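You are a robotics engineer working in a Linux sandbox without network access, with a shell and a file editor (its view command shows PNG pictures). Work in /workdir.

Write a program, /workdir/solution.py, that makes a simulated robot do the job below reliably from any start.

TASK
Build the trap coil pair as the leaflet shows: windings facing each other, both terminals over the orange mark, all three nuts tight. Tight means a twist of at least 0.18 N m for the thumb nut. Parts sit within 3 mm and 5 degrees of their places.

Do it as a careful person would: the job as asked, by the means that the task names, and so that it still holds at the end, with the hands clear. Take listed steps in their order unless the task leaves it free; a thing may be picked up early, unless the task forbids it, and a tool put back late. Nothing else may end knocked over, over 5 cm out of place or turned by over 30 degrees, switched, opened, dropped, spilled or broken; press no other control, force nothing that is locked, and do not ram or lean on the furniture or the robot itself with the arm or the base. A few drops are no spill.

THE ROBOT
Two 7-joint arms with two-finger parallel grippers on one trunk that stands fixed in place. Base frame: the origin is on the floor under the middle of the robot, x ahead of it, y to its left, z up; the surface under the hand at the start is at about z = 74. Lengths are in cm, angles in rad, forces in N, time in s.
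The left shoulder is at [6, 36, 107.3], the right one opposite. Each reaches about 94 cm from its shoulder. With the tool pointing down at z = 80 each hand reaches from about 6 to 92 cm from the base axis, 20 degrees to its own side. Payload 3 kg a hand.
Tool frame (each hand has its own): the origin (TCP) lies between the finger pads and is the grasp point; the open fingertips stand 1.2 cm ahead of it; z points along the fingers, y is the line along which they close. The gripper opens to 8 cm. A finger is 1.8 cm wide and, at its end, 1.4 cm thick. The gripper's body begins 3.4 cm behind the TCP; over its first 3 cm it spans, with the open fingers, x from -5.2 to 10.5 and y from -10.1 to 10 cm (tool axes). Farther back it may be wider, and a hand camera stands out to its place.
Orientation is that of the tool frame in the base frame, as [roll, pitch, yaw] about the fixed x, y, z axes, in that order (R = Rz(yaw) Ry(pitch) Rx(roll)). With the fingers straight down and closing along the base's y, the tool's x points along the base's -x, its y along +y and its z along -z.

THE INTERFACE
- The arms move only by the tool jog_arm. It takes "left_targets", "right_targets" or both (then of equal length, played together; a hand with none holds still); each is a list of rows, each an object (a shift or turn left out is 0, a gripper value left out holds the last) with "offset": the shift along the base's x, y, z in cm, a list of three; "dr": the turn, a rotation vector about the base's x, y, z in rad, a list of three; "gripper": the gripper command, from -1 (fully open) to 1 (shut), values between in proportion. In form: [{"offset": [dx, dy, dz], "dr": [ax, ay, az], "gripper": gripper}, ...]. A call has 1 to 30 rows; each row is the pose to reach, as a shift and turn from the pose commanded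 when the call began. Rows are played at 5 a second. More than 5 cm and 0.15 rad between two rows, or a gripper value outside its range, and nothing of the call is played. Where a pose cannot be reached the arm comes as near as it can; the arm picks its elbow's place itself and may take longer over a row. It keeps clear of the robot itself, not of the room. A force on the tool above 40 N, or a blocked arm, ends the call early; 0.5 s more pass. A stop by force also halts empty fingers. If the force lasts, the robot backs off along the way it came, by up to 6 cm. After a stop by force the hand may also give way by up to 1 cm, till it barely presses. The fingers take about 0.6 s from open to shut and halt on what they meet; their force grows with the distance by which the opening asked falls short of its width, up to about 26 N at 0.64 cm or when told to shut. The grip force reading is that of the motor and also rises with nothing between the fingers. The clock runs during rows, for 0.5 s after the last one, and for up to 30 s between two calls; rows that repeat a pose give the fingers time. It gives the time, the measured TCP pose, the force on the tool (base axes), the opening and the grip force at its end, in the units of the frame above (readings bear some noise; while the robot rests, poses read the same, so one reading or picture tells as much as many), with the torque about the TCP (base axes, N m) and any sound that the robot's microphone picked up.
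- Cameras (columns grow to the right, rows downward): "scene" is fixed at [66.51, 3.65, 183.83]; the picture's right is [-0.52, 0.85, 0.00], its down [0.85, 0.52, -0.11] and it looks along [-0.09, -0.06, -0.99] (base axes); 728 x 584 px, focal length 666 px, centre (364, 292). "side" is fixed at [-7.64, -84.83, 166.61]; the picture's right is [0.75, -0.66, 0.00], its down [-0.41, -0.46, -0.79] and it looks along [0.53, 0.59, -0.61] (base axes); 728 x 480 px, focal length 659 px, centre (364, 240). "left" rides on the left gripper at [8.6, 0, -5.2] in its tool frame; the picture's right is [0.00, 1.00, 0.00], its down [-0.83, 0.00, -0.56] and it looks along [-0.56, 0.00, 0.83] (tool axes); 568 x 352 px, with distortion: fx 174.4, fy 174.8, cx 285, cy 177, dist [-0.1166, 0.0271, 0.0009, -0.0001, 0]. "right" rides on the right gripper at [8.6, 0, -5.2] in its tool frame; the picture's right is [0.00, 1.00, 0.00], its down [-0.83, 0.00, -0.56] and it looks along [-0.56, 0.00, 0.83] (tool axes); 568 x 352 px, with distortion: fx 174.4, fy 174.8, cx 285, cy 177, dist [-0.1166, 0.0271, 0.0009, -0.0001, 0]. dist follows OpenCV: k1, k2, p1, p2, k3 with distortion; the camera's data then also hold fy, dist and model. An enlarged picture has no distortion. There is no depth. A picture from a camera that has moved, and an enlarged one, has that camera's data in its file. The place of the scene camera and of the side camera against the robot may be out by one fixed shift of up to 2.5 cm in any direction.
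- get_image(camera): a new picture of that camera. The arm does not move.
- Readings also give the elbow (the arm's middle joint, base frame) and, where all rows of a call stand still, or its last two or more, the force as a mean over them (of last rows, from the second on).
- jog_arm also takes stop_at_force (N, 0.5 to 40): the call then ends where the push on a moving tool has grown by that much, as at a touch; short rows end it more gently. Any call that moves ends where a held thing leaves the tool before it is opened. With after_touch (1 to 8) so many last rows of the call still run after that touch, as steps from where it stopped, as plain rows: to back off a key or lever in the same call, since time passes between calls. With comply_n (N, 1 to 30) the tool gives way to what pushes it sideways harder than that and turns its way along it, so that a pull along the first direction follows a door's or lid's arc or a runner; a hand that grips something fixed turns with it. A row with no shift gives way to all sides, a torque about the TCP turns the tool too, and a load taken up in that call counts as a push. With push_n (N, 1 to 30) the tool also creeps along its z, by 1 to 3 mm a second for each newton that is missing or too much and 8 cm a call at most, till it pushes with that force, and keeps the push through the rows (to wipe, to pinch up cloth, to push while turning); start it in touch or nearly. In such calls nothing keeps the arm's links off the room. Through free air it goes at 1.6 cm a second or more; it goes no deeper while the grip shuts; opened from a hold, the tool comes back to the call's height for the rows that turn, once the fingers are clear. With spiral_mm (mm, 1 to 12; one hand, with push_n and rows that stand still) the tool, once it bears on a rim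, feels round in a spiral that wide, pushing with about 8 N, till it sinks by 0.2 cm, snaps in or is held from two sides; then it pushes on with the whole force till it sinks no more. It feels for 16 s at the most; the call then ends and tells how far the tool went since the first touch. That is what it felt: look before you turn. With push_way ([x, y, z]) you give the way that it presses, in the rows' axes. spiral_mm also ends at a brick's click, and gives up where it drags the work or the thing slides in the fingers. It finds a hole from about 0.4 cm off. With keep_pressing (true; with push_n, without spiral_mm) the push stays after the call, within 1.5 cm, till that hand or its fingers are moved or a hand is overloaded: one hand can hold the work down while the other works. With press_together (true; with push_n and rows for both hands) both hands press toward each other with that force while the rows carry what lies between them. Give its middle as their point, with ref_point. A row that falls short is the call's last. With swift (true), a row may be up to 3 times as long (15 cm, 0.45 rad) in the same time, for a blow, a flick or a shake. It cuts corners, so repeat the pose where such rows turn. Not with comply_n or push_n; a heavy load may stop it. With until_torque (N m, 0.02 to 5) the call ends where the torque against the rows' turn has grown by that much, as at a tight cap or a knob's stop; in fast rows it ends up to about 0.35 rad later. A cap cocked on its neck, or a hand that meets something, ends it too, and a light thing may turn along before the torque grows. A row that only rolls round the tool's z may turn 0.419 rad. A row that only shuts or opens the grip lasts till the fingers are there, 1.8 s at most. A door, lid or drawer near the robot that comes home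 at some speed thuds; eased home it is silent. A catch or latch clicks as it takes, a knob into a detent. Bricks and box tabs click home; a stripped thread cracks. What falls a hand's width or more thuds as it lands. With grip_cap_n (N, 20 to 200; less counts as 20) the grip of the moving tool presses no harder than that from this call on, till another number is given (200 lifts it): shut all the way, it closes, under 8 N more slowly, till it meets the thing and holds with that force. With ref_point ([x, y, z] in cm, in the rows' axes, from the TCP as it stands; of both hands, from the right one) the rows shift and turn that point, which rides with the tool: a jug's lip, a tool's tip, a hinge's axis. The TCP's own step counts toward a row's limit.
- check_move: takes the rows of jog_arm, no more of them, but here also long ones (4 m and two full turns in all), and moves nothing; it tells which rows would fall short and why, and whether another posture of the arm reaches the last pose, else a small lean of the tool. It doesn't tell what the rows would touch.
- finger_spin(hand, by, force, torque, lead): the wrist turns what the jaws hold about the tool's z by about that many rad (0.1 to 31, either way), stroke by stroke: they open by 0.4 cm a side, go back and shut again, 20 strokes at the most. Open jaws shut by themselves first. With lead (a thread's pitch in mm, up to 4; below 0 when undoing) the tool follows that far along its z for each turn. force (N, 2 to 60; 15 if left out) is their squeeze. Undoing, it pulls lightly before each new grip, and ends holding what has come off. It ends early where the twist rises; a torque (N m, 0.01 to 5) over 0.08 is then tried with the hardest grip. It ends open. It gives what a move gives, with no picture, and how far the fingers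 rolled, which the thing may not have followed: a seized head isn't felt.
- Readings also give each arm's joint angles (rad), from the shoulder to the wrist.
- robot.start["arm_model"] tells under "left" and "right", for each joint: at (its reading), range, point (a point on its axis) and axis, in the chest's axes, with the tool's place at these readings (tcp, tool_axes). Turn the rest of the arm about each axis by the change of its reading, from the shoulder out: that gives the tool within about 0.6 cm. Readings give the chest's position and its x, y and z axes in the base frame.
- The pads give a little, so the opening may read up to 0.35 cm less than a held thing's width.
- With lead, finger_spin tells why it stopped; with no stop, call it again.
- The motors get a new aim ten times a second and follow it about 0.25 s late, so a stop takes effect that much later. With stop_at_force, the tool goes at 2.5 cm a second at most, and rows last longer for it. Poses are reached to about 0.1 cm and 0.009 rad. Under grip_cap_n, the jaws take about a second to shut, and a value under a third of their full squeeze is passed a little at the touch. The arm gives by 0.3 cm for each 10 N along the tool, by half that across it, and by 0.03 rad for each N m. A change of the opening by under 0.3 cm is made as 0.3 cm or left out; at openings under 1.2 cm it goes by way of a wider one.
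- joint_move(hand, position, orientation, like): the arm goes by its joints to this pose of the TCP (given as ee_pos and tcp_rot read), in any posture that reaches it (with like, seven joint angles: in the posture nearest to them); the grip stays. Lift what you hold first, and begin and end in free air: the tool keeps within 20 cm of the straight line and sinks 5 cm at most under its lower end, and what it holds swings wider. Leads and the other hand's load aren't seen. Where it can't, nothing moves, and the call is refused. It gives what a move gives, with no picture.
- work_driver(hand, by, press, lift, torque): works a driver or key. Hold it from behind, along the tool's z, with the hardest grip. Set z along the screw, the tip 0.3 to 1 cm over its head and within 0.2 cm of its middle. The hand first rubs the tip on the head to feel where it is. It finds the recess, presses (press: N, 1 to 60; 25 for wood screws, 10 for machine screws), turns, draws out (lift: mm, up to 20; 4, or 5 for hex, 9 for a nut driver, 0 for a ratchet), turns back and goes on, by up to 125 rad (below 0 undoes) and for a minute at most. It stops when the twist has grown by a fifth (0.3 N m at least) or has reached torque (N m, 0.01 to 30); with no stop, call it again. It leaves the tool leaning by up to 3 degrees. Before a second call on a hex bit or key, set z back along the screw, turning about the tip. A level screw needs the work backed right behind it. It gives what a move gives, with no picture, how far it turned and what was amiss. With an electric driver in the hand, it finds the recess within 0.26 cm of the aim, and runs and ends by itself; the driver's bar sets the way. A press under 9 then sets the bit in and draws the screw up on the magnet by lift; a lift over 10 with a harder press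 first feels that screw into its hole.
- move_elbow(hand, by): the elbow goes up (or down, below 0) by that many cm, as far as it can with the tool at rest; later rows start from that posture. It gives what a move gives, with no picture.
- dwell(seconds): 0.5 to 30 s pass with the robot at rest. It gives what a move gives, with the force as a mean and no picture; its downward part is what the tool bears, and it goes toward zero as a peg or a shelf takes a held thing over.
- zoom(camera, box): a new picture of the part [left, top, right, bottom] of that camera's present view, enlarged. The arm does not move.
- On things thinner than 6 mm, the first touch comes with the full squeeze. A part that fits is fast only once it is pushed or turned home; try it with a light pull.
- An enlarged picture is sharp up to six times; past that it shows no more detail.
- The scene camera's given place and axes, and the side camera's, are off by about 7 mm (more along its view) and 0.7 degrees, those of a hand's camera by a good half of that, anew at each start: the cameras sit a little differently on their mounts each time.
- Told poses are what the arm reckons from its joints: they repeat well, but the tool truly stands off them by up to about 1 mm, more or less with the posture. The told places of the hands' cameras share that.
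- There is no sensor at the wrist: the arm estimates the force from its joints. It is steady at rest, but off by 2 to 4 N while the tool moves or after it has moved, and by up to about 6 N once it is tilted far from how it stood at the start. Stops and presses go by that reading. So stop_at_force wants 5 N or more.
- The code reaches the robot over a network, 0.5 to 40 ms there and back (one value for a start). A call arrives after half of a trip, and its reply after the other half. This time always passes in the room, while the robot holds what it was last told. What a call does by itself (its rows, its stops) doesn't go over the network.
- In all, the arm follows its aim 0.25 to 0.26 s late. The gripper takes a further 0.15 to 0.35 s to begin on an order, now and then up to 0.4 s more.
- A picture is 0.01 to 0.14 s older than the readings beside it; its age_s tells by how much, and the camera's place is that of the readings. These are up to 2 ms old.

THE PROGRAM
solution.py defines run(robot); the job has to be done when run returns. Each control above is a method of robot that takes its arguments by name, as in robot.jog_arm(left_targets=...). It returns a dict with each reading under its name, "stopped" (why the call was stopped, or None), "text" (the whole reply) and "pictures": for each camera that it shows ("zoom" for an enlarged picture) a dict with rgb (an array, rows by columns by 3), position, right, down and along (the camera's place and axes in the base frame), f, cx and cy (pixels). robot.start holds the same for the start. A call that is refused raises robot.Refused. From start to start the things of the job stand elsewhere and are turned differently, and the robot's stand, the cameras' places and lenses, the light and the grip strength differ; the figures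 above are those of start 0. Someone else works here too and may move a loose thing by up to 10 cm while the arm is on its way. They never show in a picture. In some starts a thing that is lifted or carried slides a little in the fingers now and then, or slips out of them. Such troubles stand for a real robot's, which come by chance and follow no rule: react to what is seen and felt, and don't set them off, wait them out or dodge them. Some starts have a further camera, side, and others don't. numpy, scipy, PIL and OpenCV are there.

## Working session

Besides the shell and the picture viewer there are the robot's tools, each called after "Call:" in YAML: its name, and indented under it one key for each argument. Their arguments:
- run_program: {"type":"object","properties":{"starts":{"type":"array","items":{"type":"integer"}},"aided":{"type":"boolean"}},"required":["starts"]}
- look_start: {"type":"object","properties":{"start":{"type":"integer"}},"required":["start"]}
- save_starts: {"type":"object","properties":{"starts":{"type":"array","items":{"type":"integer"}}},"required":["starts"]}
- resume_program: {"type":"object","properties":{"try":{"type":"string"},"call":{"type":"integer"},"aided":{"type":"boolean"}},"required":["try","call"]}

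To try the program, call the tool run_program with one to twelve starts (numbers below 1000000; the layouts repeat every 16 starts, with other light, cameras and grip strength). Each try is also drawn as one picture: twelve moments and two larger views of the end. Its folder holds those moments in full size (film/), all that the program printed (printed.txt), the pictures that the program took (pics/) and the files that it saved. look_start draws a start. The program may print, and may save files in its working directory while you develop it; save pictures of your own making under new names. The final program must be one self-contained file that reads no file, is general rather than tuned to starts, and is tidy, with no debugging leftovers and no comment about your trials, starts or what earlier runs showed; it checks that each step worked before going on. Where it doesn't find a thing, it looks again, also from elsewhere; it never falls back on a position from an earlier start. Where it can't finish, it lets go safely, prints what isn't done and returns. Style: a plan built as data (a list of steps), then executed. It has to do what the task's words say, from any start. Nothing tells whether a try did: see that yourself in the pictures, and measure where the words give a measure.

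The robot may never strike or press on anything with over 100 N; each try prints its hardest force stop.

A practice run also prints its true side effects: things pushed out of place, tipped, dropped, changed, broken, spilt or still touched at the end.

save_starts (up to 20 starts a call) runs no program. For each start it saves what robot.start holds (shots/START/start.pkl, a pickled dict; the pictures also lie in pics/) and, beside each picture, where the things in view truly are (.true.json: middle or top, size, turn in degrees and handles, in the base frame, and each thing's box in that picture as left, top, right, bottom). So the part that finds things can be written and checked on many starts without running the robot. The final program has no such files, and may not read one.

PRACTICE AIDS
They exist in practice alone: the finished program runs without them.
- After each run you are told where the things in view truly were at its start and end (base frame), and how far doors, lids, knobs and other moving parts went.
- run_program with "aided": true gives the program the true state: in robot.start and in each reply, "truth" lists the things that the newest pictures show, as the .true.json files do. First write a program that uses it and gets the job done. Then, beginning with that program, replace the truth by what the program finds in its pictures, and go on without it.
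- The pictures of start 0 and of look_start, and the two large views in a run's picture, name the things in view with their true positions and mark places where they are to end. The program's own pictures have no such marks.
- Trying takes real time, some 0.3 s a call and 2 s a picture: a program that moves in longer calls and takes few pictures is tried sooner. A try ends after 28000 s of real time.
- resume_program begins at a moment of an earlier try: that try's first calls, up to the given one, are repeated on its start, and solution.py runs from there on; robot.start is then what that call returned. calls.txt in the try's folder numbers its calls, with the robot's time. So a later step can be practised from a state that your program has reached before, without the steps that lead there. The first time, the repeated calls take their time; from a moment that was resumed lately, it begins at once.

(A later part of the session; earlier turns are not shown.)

```bash
cd /workdir && cat parts/20_vision.py
```

```text
# ---------------------------------------------------------------- fitting shapes to pictures

def chroma(rgb):
    """log(R/G), log(B/G) and log G."""
    light = np.log(cv2.GaussianBlur(rgb.astype(np.float32), (0, 0), 0.7) + 6)
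    return np.dstack([light[..., 0] - light[..., 1], light[..., 2] - light[..., 1], light[..., 1]])


def mat_colour(rgb):
    """The chroma of the green bench mat, which serves as a camera's white balance."""
    values = chroma(rgb)[::2, ::2].reshape(-1, 3)
    values = values[(values[:, 0] < -0.04) & (values[:, 1] < -0.08) & (values[:, 2] > 3.6)]
    mat = np.median(values, 0)
    for _ in range(4):
        mat = np.median(values[np.hypot(*(values[:, :2] - mat[:2]).T) < 0.08], 0)
    return mat


def gradients(light):
    smooth = cv2.GaussianBlur(light, (0, 0), 0.7)
    return (cv2.Sobel(smooth, cv2.CV_32F, 1, 0, scale=0.125),
            cv2.Sobel(smooth, cv2.CV_32F, 0, 1, scale=0.125))


def sample(image, uv):
    uv = np.asarray(uv, np.float32)
    grid = uv if uv.ndim == 3 else uv[:, None]
    values = cv2.remap(image, grid[..., 0], grid[..., 1], cv2.INTER_LINEAR)
    return values if uv.ndim == 3 else values[:, 0]


# The shares of a shape's edges and colours that a picture bears out, and the share of it in sight.
Fit = namedtuple("Fit", "pose edges colour seen")
NO_FIT = Fit(None, 0.0, 0.0, 0.0)


def merit(fit):
    return fit.edges * (0.4 + 0.6 * fit.colour)


def camera_pose(picture):
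    axes = np.column_stack([picture["right"], picture["down"], picture["along"]])
    return pose(picture["position"], Rotation.from_matrix(axes).as_rotvec())


class View:
    """One picture without distortion, with its camera's pose and what blocks its sight."""

    def __init__(self, picture, told, mount, mat, blockers=()):
        self.rgb, self.f, self.mat, self.blockers = picture["rgb"], picture["f"], mat, list(blockers)
        self.centre = np.array([picture["cx"], picture["cy"]]) - 0.5
        self.size = np.array(self.rgb.shape[1::-1])
        self.told, self.camera = told, told @ mount
        self.light = np.log(self.rgb.astype(np.float32) + 25)
        self.gx, self.gy = gradients(self.light)
        self.noise = max(0.004, float(np.percentile(np.sqrt((self.gx ** 2 + self.gy ** 2).sum(2)), 35)))
        self.colours, self.way_maps = self.classify(), {}

    def classify(self):
        red, blue, bright = np.moveaxis(chroma(self.rgb) - self.mat - (0.21, 0.11, 0), 2, 0)
        hue, depth = np.degrees(np.arctan2(-blue, red)) % 360, np.hypot(red, blue)
        lilac = (hue > 235) & (depth < 0.4)
        masks = dict(red=(hue > 15) & (hue < 59) & (depth > 0.27),
                     brass=(hue > 58) & (hue < 92) & (depth > 0.38),
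                     lime=(hue > 105) & (hue < 145) & (depth > 0.33),
                     mat=(hue > 132) & (hue < 180) & (depth > 0.15) & (depth < 0.34),
                     pale=((depth < 0.15) | (hue < 100) & (depth < 0.25)) & (bright > -0.5),
                     glass=((depth < 0.17) | lilac) & (bright > -0.6),
                     dark=((depth < 0.2) | lilac) & (bright < -0.05))
        return {name: mask.astype(np.float32) for name, mask in masks.items()}

    @property
    def eye(self):
        return self.camera[:3, 3]

    def project(self, points):
        local = (points - self.eye) @ self.camera[:3, :3]
        return self.f * local[..., :2] / np.maximum(local[..., 2:], 1e-3) + self.centre

    def pixels_per_cm(self, point):
        return self.f / max(1.0, (point - self.eye) @ self.camera[:3, 2])

    def shows(self, points, others=()):
        """Which points lie in the picture, hidden neither by the hand nor by `others`."""
        uv = self.project(points)
        seen = ((uv > 3) & (uv < self.size - 4)).all(1)
        points = points + 0.2 * unit(self.eye - points)  # what a thing merely touches does not hide it
        for shape, T in self.blockers + list(others):
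            back = inv(T)
            seen[seen] = ~shape.hides(apply(back, points[seen]), apply(back, self.eye), 0.06)
        return seen

    def share_shown(self, shape, T, others=()):
        return float(self.shows(apply(T, shape.cloud[::len(shape.cloud) // 300 + 1]), others).mean())

    def contour(self, shape, T, others, spacing):
        """Visible edge points and tangents in the shape's frame, about `spacing` pixels apart."""
        points, ways = shape.contour(apply(inv(T), self.eye))
        cells = np.column_stack([self.project(apply(T, points)) // spacing, points // 0.45])
        keep = np.unique(cells, axis=0, return_index=True)[1]
        keep = keep[self.shows(apply(T, points[keep]), others)]
        return points[keep], ways[keep]

    def normals(self, points, ways):
        along = unit(self.project(points + 0.01 * ways) - self.project(points))
        return along[..., ::-1] * (1, -1)

    def way_map(self, level):
        """Direction of the edges (as a doubled angle) in the picture shrunk by 1.3 ** level."""
        if level not in self.way_maps:
            size = tuple(np.round(self.size / 1.3 ** level).astype(int).tolist())
            gx, gy = gradients(cv2.resize(self.light, size, interpolation=cv2.INTER_AREA))
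            xx, yy, xy = (gx * gx).sum(2), (gy * gy).sum(2), (gx * gy).sum(2)
            weight = xx + yy + max(0.025, 2 * self.noise / 1.3 ** level) ** 2
            self.way_maps[level] = np.dstack([(xx - yy) / weight, 2 * xy / weight]), size / self.size
        return self.way_maps[level]

    def edge_offsets(self, points, ways, reach):
        """For each edge point: its normal, the pixels along that to the picture's edge, and a weight."""
        normal = self.normals(points, ways)
        steps = np.arange(-np.ceil(2 * reach) - 1, np.ceil(2 * reach) + 2) / 2
        uv = self.project(points)[:, None] + normal[:, None] * steps[:, None]
        gx, gy = sample(self.gx, uv), sample(self.gy, uv)
        nx, ny = normal[:, 0, None, None], normal[:, 1, None, None]
        across = np.linalg.norm(gx * nx + gy * ny, axis=2)
        along = np.linalg.norm(gy * nx - gx * ny, axis=2)
        left, mid, right = across[:, :-2], across[:, 1:-1], across[:, 2:]
        peak = (mid >= left) & (mid > right) & (mid > 2.2 * self.noise) & (along[:, 1:-1] < 0.6 * mid)
        strength = peak * mid / (mid + 0.04)
        best = np.arange(len(mid)), (strength * np.exp(-(steps[1:-1] / reach) ** 2)).argmax(1)
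        bend = np.minimum(left[best] - 2 * mid[best] + right[best], -1e-6)
        offset = steps[1:-1][best[1]] + np.clip(0.25 * (left[best] - right[best]) / bend, -0.3, 0.3)
        return normal, offset, strength[best]

    def slopes(self, points, normal, frame):
        """Pixels that edge points move along their normals per small shift and turn in `frame`."""
        local = (points - self.eye) @ self.camera[:3, :3]
        depth = local[:, 2:]
        pull = np.hstack([normal, -(normal * local[:, :2]).sum(1, keepdims=True) / depth])
        pull = self.f / depth * pull @ self.camera[:3, :3].T
        return np.hstack([pull @ frame[:3, :3], np.cross(points - frame[:3, 3], pull) @ frame[:3, :3]])

    def judge(self, shape, T, others=()):
        points, ways = self.contour(shape, T, others, 4)
        if len(points) < 12:
            return NO_FIT
        slack = max(1.0, 0.04 * self.pixels_per_cm(apply(T, shape.middle)))
        _, offset, strength = self.edge_offsets(apply(T, points), ways @ T[:3, :3].T, slack + 0.5)
        shares = []
        for colour, skin in shape.skin(apply(inv(T), self.eye)).items():
            skin = apply(T, skin)
            skin = skin[self.shows(skin, others)]
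            if len(skin) > 3:
                shares.append(sample(self.colours[colour], self.project(skin)).mean())
        return Fit(T, float(np.mean((strength > 0) & (np.abs(offset) < slack))),
                   float(np.mean(shares)) if shares else 0.0, self.share_shown(shape, T, others))

    def search(self, shape, T, frame, span, others, count):
        """The best poses on a grid within +-span (x, y, z, roll, pitch, yaw in `frame`), and its step."""
        middle = apply(T, shape.middle)
        lever = shape.radius * 0.8 + np.linalg.norm(middle - frame[:3, 3])
        extent = span * np.repeat([1, lever], 3)
        step = max(0.08, 1.2 / self.pixels_per_cm(middle))
        while np.prod(2 * np.round(extent / step) + 1) > 12000:
            step *= 1.1
        way_map, scale = self.way_map(
            max(0, round(np.log(step * self.pixels_per_cm(middle) / 1.2) / np.log(1.3))))
        points, ways = self.contour(shape, T, others, 3 / scale[0])
        if len(points) < 12:
            return [], step
        thin = slice(None, None, len(points) // 200 + 1)
        local = inv(frame) @ T
        points, ways = apply(local, points[thin]), ways[thin] @ local[:3, :3].T
        axes = [np.linspace(-s, s, 2 * round(e / step) + 1) * (round(e / step) > 0)
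                for s, e in zip(span, extent)]
        shifts, turns = (np.array(list(itertools.product(*half))) for half in (axes[:3], axes[3:]))
        scores = []
        for R in frame[:3, :3] @ Rotation.from_rotvec(turns).as_matrix():
            turned = points @ R.T + frame[:3, 3]
            nx, ny = self.normals(turned, ways @ R.T).T
            uv = self.project(turned + (shifts @ frame[:3, :3].T)[:, None])
            found = sample(way_map, (uv + 0.5) * scale - 0.5)
            scores.append((found[..., 0] * (nx * nx - ny * ny) + found[..., 1] * 2 * nx * ny).mean(1))
        scores = np.concatenate(scores)
        moves = np.hstack([np.tile(shifts, (len(turns), 1)), np.repeat(turns, len(shifts), 0)])
        best, top = [], scores.max()
        while len(best) < count and scores.max() > 0.7 * top > 0:
            move = moves[scores.argmax()]
            best.append(frame @ pose(move[:3], move[3:]) @ local)
            scores[np.linalg.norm((moves - move) * np.repeat([1, lever], 3), axis=1) < 2.5 * step] = -1
        return best, step

    def refine(self, shape, T, frame, span, others, reach):
        """Slide and turn a shape, as far as `span` frees it, until its edges lie on the picture's."""
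        free, total = span > 0, np.zeros(6)
        reach = max(2.0, reach * self.pixels_per_cm(apply(T, shape.middle)))
        for k, reach in enumerate(np.geomspace(reach, max(1.5, reach / 3), 7)):
            if k % 4 == 0:
                points, ways = self.contour(shape, T, others, 4)
                if len(points) < 12:
                    break
            world = apply(T, points)
            normal, offset, strength = self.edge_offsets(world, ways @ T[:3, :3].T, reach)
            slopes, move = self.slopes(world, normal, frame)[:, free], np.zeros(6)
            stiffness = 4 / span[free] ** 2
            for _ in range(3):
                weight = strength / (1 + ((offset - slopes @ move[free]) / (0.35 * reach)) ** 2)
                move[free] = np.linalg.solve(slopes.T * weight @ slopes + np.diag(stiffness),
                                             slopes.T * weight @ offset - stiffness * total[free])
            total += move
            T = frame @ pose(move[:3], move[3:]) @ inv(frame) @ T
        return T

    def fit(self, shape, T, span, others=(), loose=0.0, frame=None, count=3):
        """The best fit of a shape near T: `span` is searched, `loose` may give while refining.

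        Both are about the shape's middle, in the base's axes, unless a frame is given.
        """
        frame = pose(apply(T, shape.middle)) if frame is None else frame
        span = np.array(span, float)
        starts, step = self.search(shape, T, frame, span, others, count)
        fits = [self.judge(shape, self.refine(shape, S, frame, np.maximum(span, loose), others, 1.3 * step),
                           others) for S in starts]
        return max(fits, key=merit, default=NO_FIT)

    def fit_askew(self, shape, T, span):
        """The best fit of a shape near T that may also be tilted and at another height."""
        middle, loose = pose(apply(T, shape.middle)), (2, 2, 4, 0.4, 0.4, 0.2)
        fit = max((self.fit(shape, middle @ turn(*tilt) @ inv(middle) @ T, span, loose=loose, count=2)
                   for tilt in [(0, 0), *around(22 * DEG, np.arange(6) * 60 * DEG)]), key=merit)
        for _ in range(0 if fit is NO_FIT else 2):
            fit = max(fit, self.fit(shape, fit.pose, (0.4, 0.4, 0, 0.2, 0.2, 0.1), loose=loose), key=merit)
        return fit

    def level_map(self, image, xs, ys, offset):
        """An image's values at the points (x, y, 0) + offset of an even grid."""
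        grid = np.column_stack([(0, ys[1] - ys[0], 0), (xs[1] - xs[0], 0, 0),
                                (xs[0], ys[0], 0) + offset - self.eye])
        lens = np.array([[self.f, 0, self.centre[0]], [0, self.f, self.centre[1]], [0, 0, 1]])
        return cv2.warpPerspective(image, lens @ self.camera[:3, :3].T @ grid, (len(ys), len(xs)),
                                   flags=cv2.WARP_INVERSE_MAP | cv2.INTER_LINEAR)

    def uncovered(self, others):
        """A mask of the pixels that neither the hand nor `others` cover."""
        mask = np.ones(self.rgb.shape[:2], np.float32)
        for shape, T in self.blockers + list(others):
            for prism, L, _ in shape.pieces:
                uv = np.clip(self.project(apply(T @ L, prism.cloud)), -9999, 9999)
                cv2.fillConvexPoly(mask, cv2.convexHull(np.round(uv).astype(np.int32)), 0)
        return mask

    def changed(self, before):
        """A mask of the pixels that differ from those of an earlier view of the same camera."""
        change = cv2.GaussianBlur(self.light - before.light, (0, 0), 1.0)
        change = np.linalg.norm(change - np.median(change, (0, 1)), axis=2)
        return cv2.dilate((change > max(0.1, 5 * np.median(change))).astype(np.float32), np.ones((5, 5)))

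    def spots(self, shape, poses, xs, ys, free, count):
        """Where on the bench a shape, in one of these poses, has its colours stand out in the `free` pixels."""
        size = min(shape.radius, 8)
        eye, width = self.eye - (xs.mean(), ys.mean(), TABLE), int(3 * size / (xs[1] - xs[0])) | 1
        scores = []
        for T in poses:
            maps = []
            for colour, points in shape.skin(apply(inv(T), eye)).items():
                mask = self.colours[colour] * free
                points = points[np.unique(points // (size / 6), axis=0, return_index=True)[1]]
                maps += [self.level_map(mask, xs, ys, point + TABLE * UP) for point in apply(T, points)]
            share = np.mean(maps, 0)
            scores.append(share - 0.7 * cv2.blur(share, (width, width)))
        score, which, found = np.max(scores, 0), np.argmax(scores, 0), []
        while len(found) < count and score.max() > 0.12:
            i, j = np.unravel_index(score.argmax(), score.shape)
            found.append(shift(xs[i], ys[j], TABLE) @ poses[which[i, j]])
            score[np.hypot(xs[:, None] - xs[i], ys - ys[j]) < min(shape.radius + 1, 4)] = 0
        return found

    def bench_corner(self):
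        """The near right corner of the mat as a pose, or None where the picture lacks an edge."""
        xs, ys = np.arange(20, 90, 0.25), np.arange(-65, 45, 0.25)
        shown, mat = (self.level_map(image, xs, ys, TABLE * UP)
                      for image in (self.uncovered(()), self.colours["mat"] * self.uncovered(())))
        corner = []
        for axis, values in ((1, xs), (0, ys)):
            area, lines = mat.sum(axis), shown.sum(axis)
            rise = np.convolve(area, [1] * 6 + [-1] * 6, "same")
            rise[np.convolve(lines < 0.5 * np.roll(lines, -8), np.ones(12), "same") > 0] = 0
            first = np.flatnonzero(rise > max(150, 0.5 * rise.max()))
            if not len(first) or area[:first[0] - 6].max(initial=0) > 0.3 * area.max():
                return None
            corner.append(values[first[0] + rise[first[0]:first[0] + 12].argmax()])
        return shift(*corner, TABLE)


def on_bench(T):
    return pose((*T[:2, 3], TABLE), (0, 0, np.arctan2(T[1, 0], T[0, 0])))


def fit_mount(views, poses, shape):
    """The mount of a camera under which a shape on the bench fits all its views, and the shape's pose.

    `poses` are where the shape seems to be in each view alone.
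    """
    terms = np.vstack([np.hstack([-view.told[:3, :3], np.eye(3)[:, :2]]) for view in views])
    gaps = np.concatenate([T[:3, 3] - TABLE * UP for T in poses])
    *offset, x, y = np.linalg.lstsq(terms, gaps, rcond=None)[0]
    mount, T = pose(offset), shift(x, y, TABLE) @ pose(rotvec=rotvec(on_bench(poses[0])))
    stiffness, total = 1 / np.array([0.6] * 3 + [0.008] * 3 + [1, 1, 0.1]) ** 2, np.zeros(9)
    for reach in (7, 5, 4, 3, 2.5, 2, 1.5, 1.5):
        rows, offsets, strengths = [], [], []
        frame = pose(T[:3, 3])
        for view in views:
            view.camera = view.told @ mount
            points, ways = view.contour(shape, T, (), 4)
            world = apply(T, points)
            normal, offset, strength = view.edge_offsets(world, ways @ T[:3, :3].T, reach)
            rows.append(np.hstack([-view.slopes(world, normal, view.camera),
                                   view.slopes(world, normal, frame)[:, [0, 1, 5]]]))
            offsets.append(offset)
            strengths.append(strength)
        slopes, offset, strength = np.vstack(rows), np.concatenate(offsets), np.concatenate(strengths)
        move = np.zeros(9)
        for _ in range(3):
            weight = 0.1 * strength / (1 + ((offset - slopes @ move) / (0.35 * reach)) ** 2)
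            move = np.linalg.solve(slopes.T * weight @ slopes + np.diag(stiffness),
                                   slopes.T * weight @ offset - stiffness * total)
        total += move
        mount = mount @ pose(move[:3], move[3:6])
        T = frame @ pose((*move[6:8], 0), (0, 0, move[8])) @ inv(frame) @ T
    for view in views:
        view.camera = view.told @ mount
    return mount, T
```

```bash
cd /workdir && cat parts/30_kinds.py parts/40_robot.py
```

```text
# ---------------------------------------------------------------- the things of the job

class Trouble(Exception):
    """A step did not go as planned."""


# One way to lie on the bench. Searches try the pose at `yaws` and let it turn by `play`;
# a part let go within `slack` of the pose tips into it by itself. All three are in degrees.
Rest = namedtuple("Rest", "pose yaws play slack", defaults=(np.eye(4), (0,), 0, 0))
# Where to pinch a part: the point between the pads, the line along which they close, their opening.
Pinch = namedtuple("Pinch", "point closing width")


def grounded(shape, T):
    """A shape's pose turned as T is, with its middle over the origin and its lowest point on the ground."""
    return shift(*-apply(T, shape.middle)[:2], -apply(T, shape.cloud)[:, 2].min()) @ T


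def lying(shape, tilt=90):
    return Rest(grounded(shape, turn(y=tilt * DEG)), range(0, 360, 15), 12)


def axial(count):
    return [turn(z=2 * np.pi * k / count) for k in range(count)]


def end_over_end(length):
    return shift(z=length) @ turn(y=np.pi)


def ring_pinches(radius, height, width, angles):
    return [Pinch((*around(radius, angle * DEG), height), (*around(1, angle * DEG), 0), width)
            for angle in angles]


def rod_pinches(length, width):
    """Across the top, across the middle, and from end to end."""
    return [Pinch((0, 0, length - 0.7), (0, 1, 0), width), Pinch((0, 0, length / 2), (0, 1, 0), width),
            Pinch((0, 0, length / 2), (0, 0, 1), length)]


@dataclass(frozen=True, eq=False)
class Kind:
    name: str
    shape: Shape
    rests: list  # the one from which it is mounted comes first
    count: int = 1
    sign: Shape = None  # the piece to look for by its colours, if not the whole shape
    symmetries: tuple = (np.eye(4),)
    pinches: tuple = ()
    floor: float = 0.25  # how far the fingertips stay above the part's foot
    entry: float = STUD_TOP  # height of its foot over the base's when it meets what guides it


BASE_KIND = Kind("base", BASE, [Rest(play=180)])
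STAND_KIND = Kind("spacer stand", STAND, [Rest(yaws=range(0, 180, 10), play=10)])
LEAFLET_KIND = Kind("leaflet", LEAFLET, [Rest(yaws=range(-32, 33, 4), play=4)], sign=LEAFLET_FOOT)
LOWER_COIL = Kind("lower coil", COIL, [Rest(play=180)], floor=FLANGE + 0.12,
                  pinches=ring_pinches(3.6, 1.2, 2.53, range(-64, 245, 4)))
UPPER_COIL = Kind("upper coil", TURNED_COIL, [Rest(play=180)], entry=STUD_TOP - COIL_HEIGHT + FLANGE,
                  pinches=ring_pinches(3.75, 1.15, 2.83, (30, 150)) + ring_pinches(4.3, 1.15, 3.84, (270,)))
CELL_KIND = Kind("cell", CELL, [Rest(play=45), lying(CELL, 93.7)], symmetries=axial(4),
                 pinches=rod_pinches(CELL_HEIGHT, 2.37), entry=PLATE_TOP)
SPACER_KIND = Kind("spacer", SPACER, [Rest(), lying(SPACER)], 3, floor=0.15,
                   symmetries=axial(24) + [S @ end_over_end(SPACER_HEIGHT) for S in axial(24)],
                   pinches=rod_pinches(SPACER_HEIGHT, 1.52))
NUT_KIND = Kind("nut", NUT, [Rest(slack=27), Rest(lying(NUT).pose, play=180, slack=17),
                             Rest(end_over_end(NUT_HEIGHT))], 3, floor=0.18,
                symmetries=axial(24), pinches=[Pinch((0, 0, 0.95), (0, 1, 0), 2.5)])
COILS = [UPPER_COIL, LOWER_COIL]
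KINDS = [LEAFLET_KIND, BASE_KIND, UPPER_COIL, LOWER_COIL, STAND_KIND, SPACER_KIND, NUT_KIND, CELL_KIND]


@dataclass(eq=False)
class Thing:
    kind: Kind
    pose: np.ndarray
    shape: Shape
    askew: bool = False  # it has fallen on something, so its tilt and height have to be measured too
    doubted: bool = False  # a hand's camera missed it, so it has to be found anew

    @property
    def body(self):
        return self.shape, self.pose

    @property
    def shows_yaw(self):
        return abs(self.pose[2, 2]) < 0.95 or self.kind.rests[0].play > 0

    def tilt(self):
        """The turn about its middle by which it lies off the nearest of its rests."""
        axis, middle = self.pose[:3, 2], pose(apply(self.pose, self.shape.middle))
        angle = min((between(axis, UP) - between(rest.pose[:3, 2], UP) for rest in self.kind.rests), key=abs)
        return middle @ pose(rotvec=angle * unit(np.cross(UP, axis))) @ inv(middle)

    def relocate(self, T):
        """Take a new pose, less the turn about its own axis if it is round."""
        self.pose = T @ turn(z=0 if self.kind.rests[0].play or not self.askew else -rotvec(inv(self.pose) @ T)[2])

    def look_alikes(self):
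        """The other ways to lie that could pass for this one from afar, each as (pose, play)."""
        foot = shift(*apply(self.pose, self.shape.middle)[:2], apply(self.pose, self.shape.cloud)[:, 2].min())
        return [(foot @ rest.pose, rest.play * DEG) for rest in self.kind.rests
                if len(rest.yaws) == 1 and abs(rest.pose[2, 2] - self.pose[2, 2]) > 0.5]


@dataclass(eq=False)
class Hold:
    kind: Kind
    pose: np.ndarray  # of the part, in the tool frame
    width: float


# ---------------------------------------------------------------- arms and cameras

DOWN = turn(x=np.pi)
REACH, ROLL_RANGE = 71.3, 150 * DEG
LEVEL = TABLE + 12.0  # fingertips and loads travel at this height, over the tallest part
ROW_SHIFT, ROW_TURN = 4.0, 0.135
HOME_JOINTS = [-0.16, -0.52, -0.27, 2.65, -0.16, 1.0, -0.31]


def raised(T, height):
    return shift(z=height) @ T


def lean_of(T):
    return between(T[:3, 2], -UP)


def tool_pose(coordinates):
    x, y, z, lean_x, lean_y, yaw = coordinates
    return pose((x, y, z), (lean_x, lean_y, 0)) @ turn(z=yaw) @ DOWN


@functools.lru_cache(maxsize=None)
def fingers_at(millimetres):
    return fingers(millimetres / 10)


class Arm:
    def __init__(self, robot, side):
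        self.robot, self.side, self.sign = robot, side, 1 if side == "left" else -1
        self.shoulder = np.add(robot.start["chest position"], robot.start["arm_model"][side]["point"][0])
        self.home = tool_pose((40, 52 * self.sign, TABLE + 30, 0, 0, np.pi))
        self.hold, self.level = None, LEVEL
        self.read(robot.start)

    def read(self, reply):
        angles = reply[f"{self.side}_tcp_rot"]
        self.tool = pose(reply[f"{self.side}_ee_pos"], Rotation.from_euler("xyz", angles).as_rotvec())
        self.opening, self.joints = reply[f"{self.side}_opening"], reply[f"{self.side}_joint angles"]
        self.squeeze, self.stopped = reply[f"{self.side}_grasp_force"], reply["stopped"] or ""
        if self.hold and ("left the tool" in self.stopped or self.opening < 0.5 * self.hold.width):
            name, self.hold = self.hold.kind.name, None
            raise Trouble(f"the {name} slipped out of the {self.side} hand")

    def middle_yaw(self, T):
        """The tool's yaw at which the wrist's roll is in the middle of its range."""
        out = T[:3, 3] - 20.7 * T[:3, 2] - self.shoulder
        return np.arctan2(out[1], out[0]) + np.pi - self.sign * np.pi / 4

    def coordinates(self, T):
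        """Place, lean and yaw of a tool pose; straight lines in these keep the wrist within its range."""
        x, z = T[:3, 0], T[:3, 2]
        lean = unit(np.array([z[1], -z[0]])) * lean_of(T)
        level = x[:2] + z[:2] * x[2] / (1 - z[2] + 1e-9)
        middle = self.middle_yaw(T)
        return np.array([*T[:3, 3], *lean, middle + wrap(np.arctan2(level[1], level[0]) - middle)])

    def wrist(self, T):
        """The pose of the wrist's hinge, with z along its axis."""
        way, W = T[:3, 2], np.eye(4)
        out = T[:3, 3] - 20.7 * way - self.shoulder
        ahead = unit(out - (out @ way) * way)
        W[:3] = np.column_stack([ahead, way, np.cross(ahead, way), self.shoulder + out - 8.8 * ahead])
        return W

    def stretch(self, T):
        return np.linalg.norm(self.wrist(T)[:3, 3] - self.shoulder)

    def overreaches(self, T):
        return not 24 < self.stretch(T) < REACH + 0.3

    def strain(self, T):
        """How awkward a tool pose is for this arm; infinite where it is out of reach."""
        lean = lean_of(T)
        if lean > 56 * DEG or not 26 < (stretch := self.stretch(T)) < REACH:
            return np.inf
        roll = abs(self.coordinates(T)[5] - self.middle_yaw(T)) / (ROLL_RANGE - 0.4 * lean)
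        if roll > 1:
            return np.inf
        across = max(0, -self.sign * T[1, 3] - 5) / 12
        return (max(0, stretch - 62) / 9) ** 2 + roll ** 4 + (lean / (22 * DEG)) ** 2 + across ** 2

    def targets(self, poses):
        """Rows for these poses; their turns count on past half a circle."""
        rows, last = [], np.zeros(3)
        for T in poses:
            way = rotvec(T @ inv(self.tool))
            last = min(way, way - 2 * np.pi * unit(way), key=lambda way: np.linalg.norm(way - last))
            rows.append(dict(offset=(T[:3, 3] - self.tool[:3, 3]).tolist(), dr=last.tolist()))
        return rows

    def reaches(self, *poses):
        """The robot's own word on whether it can go through these poses, one after the other."""
        points = [self.coordinates(T) for T in (self.tool, *poses)]
        rows = self.targets(tool_pose(point) for a, b in zip(points, points[1:])
                            for point in np.linspace(a, b, 7)[1:])
        return "fall short" not in self.robot.check_move(**{f"{self.side}_targets": rows})["text"]

    def jog(self, rows, **options):
        self.read(self.robot.jog_arm(**{f"{self.side}_targets": rows}, **options))

    def glide(self, T, step, **options):
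        """Play a straight line in tool coordinates, easing in and out, until it ends or is stopped."""
        for _ in range(5):
            here = self.coordinates(self.tool)
            way = self.coordinates(T) - here
            count = max(np.linalg.norm(way[:3]) / step, (np.hypot(*way[3:5]) + abs(way[5])) / ROW_TURN, 0.1)
            calls = np.ceil(count / 21)
            shares = np.cumsum([0.3, 0.7] + [1] * max(0, int(np.ceil(count / calls)) - 2) + [0.7, 0.3, 0])
            self.jog(self.targets(tool_pose(here + way / calls * share) for share in shares / shares[-1]),
                     **options)
            if self.stopped or calls == 1:
                return

    def move(self, T, step=ROW_SHIFT, **options):
        """Go straight to a pose, `step` cm in a row."""
        for _ in range(2):
            self.glide(T, step, **options)
            if self.stopped:
                raise Trouble(f"the {self.side} arm was stopped: {self.stopped}")
            if np.linalg.norm(self.tool[:3, 3] - T[:3, 3]) < 0.5 and turned_by(self.tool, T) < 0.04:
                return
        raise Trouble(f"the {self.side} arm did not reach its pose")

    def feel_down(self, height, force, step=0.4, **options):
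        """Lower the tool to a height at most, and tell whether a touch stopped it."""
        self.glide(raised(self.tool, height - self.tool[2, 3]), step, stop_at_force=force, **options)
        return bool(self.stopped)

    def settle(self, T, tip=(0, 0, 0)):
        """Correct the pose until the point `tip` of the tool frame is where T puts it."""
        for _ in range(3):
            if np.hypot(*(apply(T, tip) - apply(self.tool, tip))[:2]) < 0.04 and turned_by(self.tool, T) < 0.006:
                break
            self.jog(self.targets([T, T]))

    def straighten(self):
        """With the hand at home, undo the drift of the elbow, which would bring joints to their limits."""
        if np.abs(np.subtract(self.joints, HOME_JOINTS)).max() > 0.2:
            self.read(self.robot.joint_move(hand=self.side, position=self.home[:3, 3].tolist(),
                                            orientation=[np.pi, 0, np.pi], like=HOME_JOINTS))

    def set_opening(self, width):
        self.jog([dict(gripper=float(np.clip(1 - width / 4, -1, 1)))] * 2)

    def fingers(self, opening=None):
        return fingers_at(round(10 * (self.opening if opening is None else opening)))

    def bodies(self, T, opening=None, hold=None):
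        """What moves with the tool, as a list of (shape, pose)."""
        load = [(hold.kind.shape, T @ hold.pose)] if hold else []
        return [(HAND, T), (WRIST, self.wrist(T)), (self.fingers(opening), T)] + load

    def load(self):
        return self.bodies(self.tool, hold=self.hold)[3:]


class Camera:
    def __init__(self, robot, name, arm=None):
        self.robot, self.name, self.arm = robot, name, arm
        self.lens = robot.start["pictures"][name]
        self.size = np.array(self.lens["rgb"].shape[1::-1], float)
        self.mat = mat_colour(self.lens["rgb"])
        self.seat = inv(arm.tool) @ camera_pose(self.lens) if arm else camera_pose(self.lens)
        self.mount = np.eye(4)  # the true camera in the frame of the told one

    def told(self):
        """The camera's pose; that of a hand's camera goes by the arm's readings, as its moves do."""
        return self.arm.tool @ self.seat if self.arm else self.seat

    def box(self, points, margin):
        """The part of the picture that holds these points and `margin` cm round them."""
        lens, size = self.lens, self.size
        local = apply(inv(self.told() @ self.mount), points)
        local[:, 2] = np.maximum(local[:, 2], 2.0)
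        matrix = np.array([[lens["f"], 0, lens["cx"]], [0, lens.get("fy", lens["f"]), lens["cy"]], [0, 0, 1]])
        uv = cv2.projectPoints(local, np.zeros(3), np.zeros(3), matrix,
                               np.array(lens.get("dist", np.zeros(5)), float))[0][:, 0]
        scale = lens["f"] / local[:, 2].mean()
        low, high = np.clip(uv.min(0) - margin * scale, 0, size), np.clip(uv.max(0) + margin * scale, 0, size)
        half = size / 2 * np.clip(((high - low) / size).max(), max(1 / 5, scale / 50), 1)
        middle = np.clip((low + high) / 2, half, size - half)
        return [*(middle - half), *(middle + half)]

    def view(self, shape=None, T=None, margin=2.0):
        """A new picture: of everything in sight, or enlarged on a shape."""
        box = [0, 0, *self.size] if shape is None else self.box(apply(T, shape.cloud), margin)
        picture = self.robot.zoom(camera=self.name, box=[float(edge) for edge in box])["pictures"]["zoom"]
        hand = [(self.arm.fingers(), self.arm.tool), (PALM, self.arm.tool)] if self.arm else []
        return View(picture, self.told(), self.mount, self.mat, hand)
```

```bash
cd /workdir && cat parts/50_bench.py
```

```text
# ---------------------------------------------------------------- what stands where, and ways past it

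LEANS = np.array([0] + [way * lean for lean in (10, 17, 24, 31, 39, 46, 51) for way in (1, -1)]) * DEG
PAD = 0.9  # half the side of a finger's pad
AMPLE, SNUG = 1.5, 0.9  # the gaps wished for: to things at large, and to the thing worked on


class Bench:
    """The things on the bench, as far as the cameras have shown them."""

    def __init__(self, corner=None, things=()):
        self.corner, self.things = corner, list(things)
        self.seated = {}  # name of a seat: (kind, pose in the base's frame)

    def of(self, kind):
        return [thing for thing in self.things if thing.kind is kind]

    @property
    def base(self):
        return self.of(BASE_KIND)[0]

    def missing(self, kind):
        return kind.count - len(self.of(kind)) - sum(seated is kind for seated, _ in self.seated.values())

    def assembly(self, but=None):
        """The shape of the base with the parts on it."""
        return Shape(BASE, *((kind.shape, T) for name, (kind, T) in self.seated.items() if name != but))

    def seat(self, name, kind, T):
        self.seated[name] = kind, T
        self.base.shape = self.assembly()

    def bodies(self, *without):
        return [(FIXTURES, self.corner)] + [thing.body for thing in self.things if thing not in without]

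    def without(self, *parts):
        return Bench(self.corner, [thing for thing in self.things if thing not in parts])

    def touching(self, part):
        """The things that a part lies on or against."""
        points = apply(part.pose, part.shape.cloud)
        return [thing for thing in self.things if thing is not part
                and thing.shape.distance(apply(inv(thing.pose), points)).min() < (1.3 if part.askew else 0.3)]

    def level(self):
        """The height at which the hands clear everything loose."""
        return max([LEVEL] + [apply(thing.pose, thing.shape.cloud)[:, 2].max() + 3
                              for thing in self.things if thing.askew])

    def knows(self, kind, T, eye):
        """Whether a known part of this kind lies on the line of sight to one at this pose."""
        known = [thing.pose for thing in self.of(kind)] + [
            base.pose @ S for base in self.of(BASE_KIND) for seated, S in self.seated.values() if seated is kind]
        sight = apply(T, kind.shape.middle) - eye
        return any(between(apply(P, kind.shape.middle) - eye, sight) * np.linalg.norm(sight) < 0.8 for P in known)

    def has_room(self, shape, T):
        """Whether a shape at this pose stays out of the things already known."""
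        points = apply(T, shape.cloud[::len(shape.cloud) // 200 + 1])
        return all((other.distance(apply(inv(P), points)) < -0.25).mean() < 0.1 for other, P in self.bodies())

    def free_spots(self):
        """Up to three places on the mat with room all round, the best first."""
        spots = self.corner[:2, 3] + list(itertools.product(range(9, 34, 2), range(11, 56, 2)))
        taken = np.vstack([apply(T, shape.cloud[::5]) for shape, T in self.bodies()])
        room = cKDTree(taken[taken[:, 2] < LEVEL, :2]).query(spots)[0]
        worth, found = np.minimum(room, 15) - 0.1 * np.hypot(*(spots - (52, 0)).T), []
        while len(found) < 3 and (not found or worth.max() > 7):
            found.append(spots[worth.argmax()])
            worth[np.hypot(*(spots - found[-1]).T) < 14] = -np.inf
        return [shift(*spot, TABLE) for spot in found]


class Obstacles:
    def __init__(self, bodies):
        self.large = [(shape, inv(T)) for shape, T in bodies if shape.radius > 15]
        self.small = [apply(T, shape.cloud) for shape, T in bodies if shape.radius <= 15]

    def gaps(self, bodies):
        """The distance from each obstacle to the nearest of these bodies, up to a little over AMPLE."""
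        gaps = np.full(len(self.large) + len(self.small), AMPLE + 0.5)
        for shape, T in bodies:
            cloud, back = apply(T, shape.cloud), inv(T)
            low, high = cloud.min(0) - AMPLE, cloud.max(0) + AMPLE
            near = [points[((points > low) & (points < high)).all(1)] for points in self.small]
            gaps = np.minimum(gaps, [large.distance(apply(L, cloud)).min() for large, L in self.large]
                              + [shape.distance(apply(back, points)).min() if len(points) else np.inf
                                 for points in near])
        return gaps


def lowest(bodies):
    return min(apply(T, shape.cloud)[:, 2].min() for shape, T in bodies)


def at_level(arm, T, hold=None):
    """The pose straight above T from which hand and load clear everything loose."""
    droop = 0.2 * hold.kind.shape.radius if hold else 0.0  # a load may slide and tip in the fingers
    return raised(T, max(0.0, arm.level + droop - lowest(arm.bodies(T, hold=hold))))


class Site:
    """What stands round a place where a hand is to go down; `worked` is measured on the spot."""

    def __init__(self, bench, *worked):
        self.worked = Obstacles([thing.body for thing in worked])
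        self.others = Obstacles(bench.bodies(*worked))

    def cost(self, arm, T, opening, hold=None):
        """How tight the way straight up from T is; infinite where it is blocked."""
        hand, wrist, tips = (lowest([body]) - TABLE for body in arm.bodies(T, opening))
        top = at_level(arm, T, hold)
        if min(hand, wrist) < 0.4 or tips < 0.05 or np.isinf(arm.strain(top)):
            return np.inf
        rise, worst = top[2, 3] - T[2, 3], 0.0
        for height in [h for h in (0, 1.5, 3, 5, 7.5) if h < rise] + [rise]:
            bodies = arm.bodies(raised(T, height), opening)
            close, wide = self.worked.gaps(bodies), self.others.gaps(bodies)
            if close.min(initial=1) < 0.12 or wide.min() < 0.4:
                return np.inf
            lacks = np.concatenate([1.5 * (SNUG - close), AMPLE - wide, [AMPLE - min(hand, wrist)]])
            worst = max(worst, (np.maximum(0, lacks) ** 2).sum())
        return 3 * worst


class Target:
    """Where a part is to go: a list of (cost, pose) that would do, and the site round them."""

    def __init__(self, site, places, lean=np.pi):
        self.site, self.places, self.lean = site, places, lean

    def best(self, arm, hold, limit=np.inf):
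        """The cheapest of the places for a part held like this, as (cost, pose or None)."""
        goals, best = [place @ inv(hold.pose) for _, place in self.places], (limit, None)
        for cost, k in sorted((cost + arm.strain(goals[k]), k) for k, (cost, _) in enumerate(self.places)):
            if cost >= best[0]:
                break
            if lean_of(goals[k]) < self.lean:
                cost += self.site.cost(arm, goals[k], hold.width + 1.1, hold)
                if cost < best[0] and arm.reaches(at_level(arm, goals[k], hold), goals[k]):
                    best = cost, self.places[k][1]
        return best if best[1] is not None else (np.inf, None)


def seat_target(bench, kind, seat):
    places = [(0.0, bench.base.pose @ seat @ S) for S in kind.symmetries]
    return Target(Site(bench, bench.base), places, lean=33 * DEG)


def bench_target(bench, kind, rest, onward=lambda place: 0.0):
    """A target for letting a part come to a rest on a free spot; `onward` prices what follows from there."""
    tilts = {-rest.slack * DEG, 0.0, rest.slack * DEG}
    poses = [(abs(tilt), grounded(kind.shape, turn(y=tilt) @ rest.pose @ S))
             for tilt in tilts for S in kind.symmetries]
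    frames = [spot @ S for spot in bench.free_spots() for S in axial(8)]
    costs = [onward(frame @ rest.pose) for frame in frames]
    return Target(Site(bench), [(cost + 10 * tilt, frame @ T) for cost, frame in zip(costs, frames)
                                for tilt, T in poses if np.isfinite(cost)])


def grasps(part):
    """The tool poses in which the fingers can hold a part as it lies, each with its hold."""
    kind, tilt, found = part.kind, part.tilt(), {}
    foot = lowest([(part.shape, inv(tilt) @ part.pose)])
    for way, S, pinch in itertools.product((1, -1), kind.symmetries, kind.pinches):
        P = inv(tilt) @ part.pose @ S
        point, closing = apply(P, pinch.point), way * P[:3, :3] @ pinch.closing
        upright = pose(point) @ turn(z=np.arctan2(closing[0], -closing[1])) @ DOWN
        if abs(closing[2]) < 0.13 and point[2] > apply(P, kind.shape.middle)[2] - 1:
            found.setdefault(style_of(upright), (upright, P, pinch.width))
    for (upright, P, width), lean in itertools.product(found.values(), LEANS):
        sine, cosine = abs(np.sin(lean)), np.cos(lean)
        lift = max(0.0, foot + kind.floor + PAD * (sine + cosine) - upright[2, 3])
        if lift * max(sine, cosine) < PAD - 0.1:
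            T = raised(upright, lift) @ turn(y=lean) @ shift(z=PAD - 1.2)
            yield tilt @ T, Hold(kind, inv(T) @ P, width)


def style_of(T):
    return tuple(np.round(T[:3].ravel() + 0.013, 1))


Move = namedtuple("Move", "cost arm part grasp hold")


def pick_site(bench, part):
    return Site(bench, part, *bench.touching(part))


def best_move(bench, arms, part, target):
    """Which hand takes a part in which way, so that it can also put it on the target."""
    options = sorted((Move(arm.strain(T), arm, part, T, hold) for T, hold in grasps(part) for arm in arms),
                     key=lambda move: move.cost)
    site, best, onward = pick_site(bench, part), Move(np.inf, *[None] * 4), {}
    for cost, arm, _, T, hold in options:
        if cost >= best.cost:
            break
        style = arm, style_of(hold.pose)
        if style not in onward:
            onward[style] = target.best(arm, hold, best.cost - cost)
        cost, place = cost + onward[style][0], onward[style][1]
        if cost < best.cost:
            cost += site.cost(arm, T, hold.width + 1.5, hold)
        if cost < best.cost:
            top, goal = at_level(arm, T, hold), place @ inv(hold.pose)
            if arm.reaches(top, T, top, at_level(arm, goal, hold), goal):
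                best = Move(cost, arm, part, T, hold)
    return best


def leg_gap(arm, A, B, obstacles):
    """The least gap along the straight way between two poses; below zero where it leaves the arm's reach."""
    a, b = arm.coordinates(A), arm.coordinates(B)
    count = int(max(np.linalg.norm((b - a)[:3]) / 2.5, np.linalg.norm((b - a)[3:]) / 0.2)) + 2
    gap = np.inf
    for k, T in enumerate(map(tool_pose, np.linspace(a, b, count))):
        if 0 < k < count - 1 and arm.overreaches(T):
            return -1.0
        gap = min(gap, obstacles.gaps(arm.bodies(T, hold=arm.hold)).min())
        if gap < 0:
            break
    return gap


def route(arm, goal, obstacles):
    """Poses that lead up from where the tool is and over everything to the level above a goal."""
    start, end = (at_level(arm, T, arm.hold) for T in (arm.tool, goal))
    needed = min(1.0, *(0.9 * obstacles.gaps(arm.bodies(T, hold=arm.hold)).min() for T in (start, end)))
    for back, forth, lift in sorted(itertools.product((0, 7, 15), (0, 7, 15), (0, 4)), key=sum):
        poses = [start, shift(-back, 0, lift) @ start, shift(-forth, 0, lift) @ end, end]
        if all(leg_gap(arm, A, B, obstacles) >= needed for A, B in zip(poses, poses[1:])):
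            return [B for A, B in zip([arm.tool] + poses, poses) if not np.allclose(A, B, atol=0.02)]
    raise Trouble(f"there is no free way for the {arm.side} hand")
```

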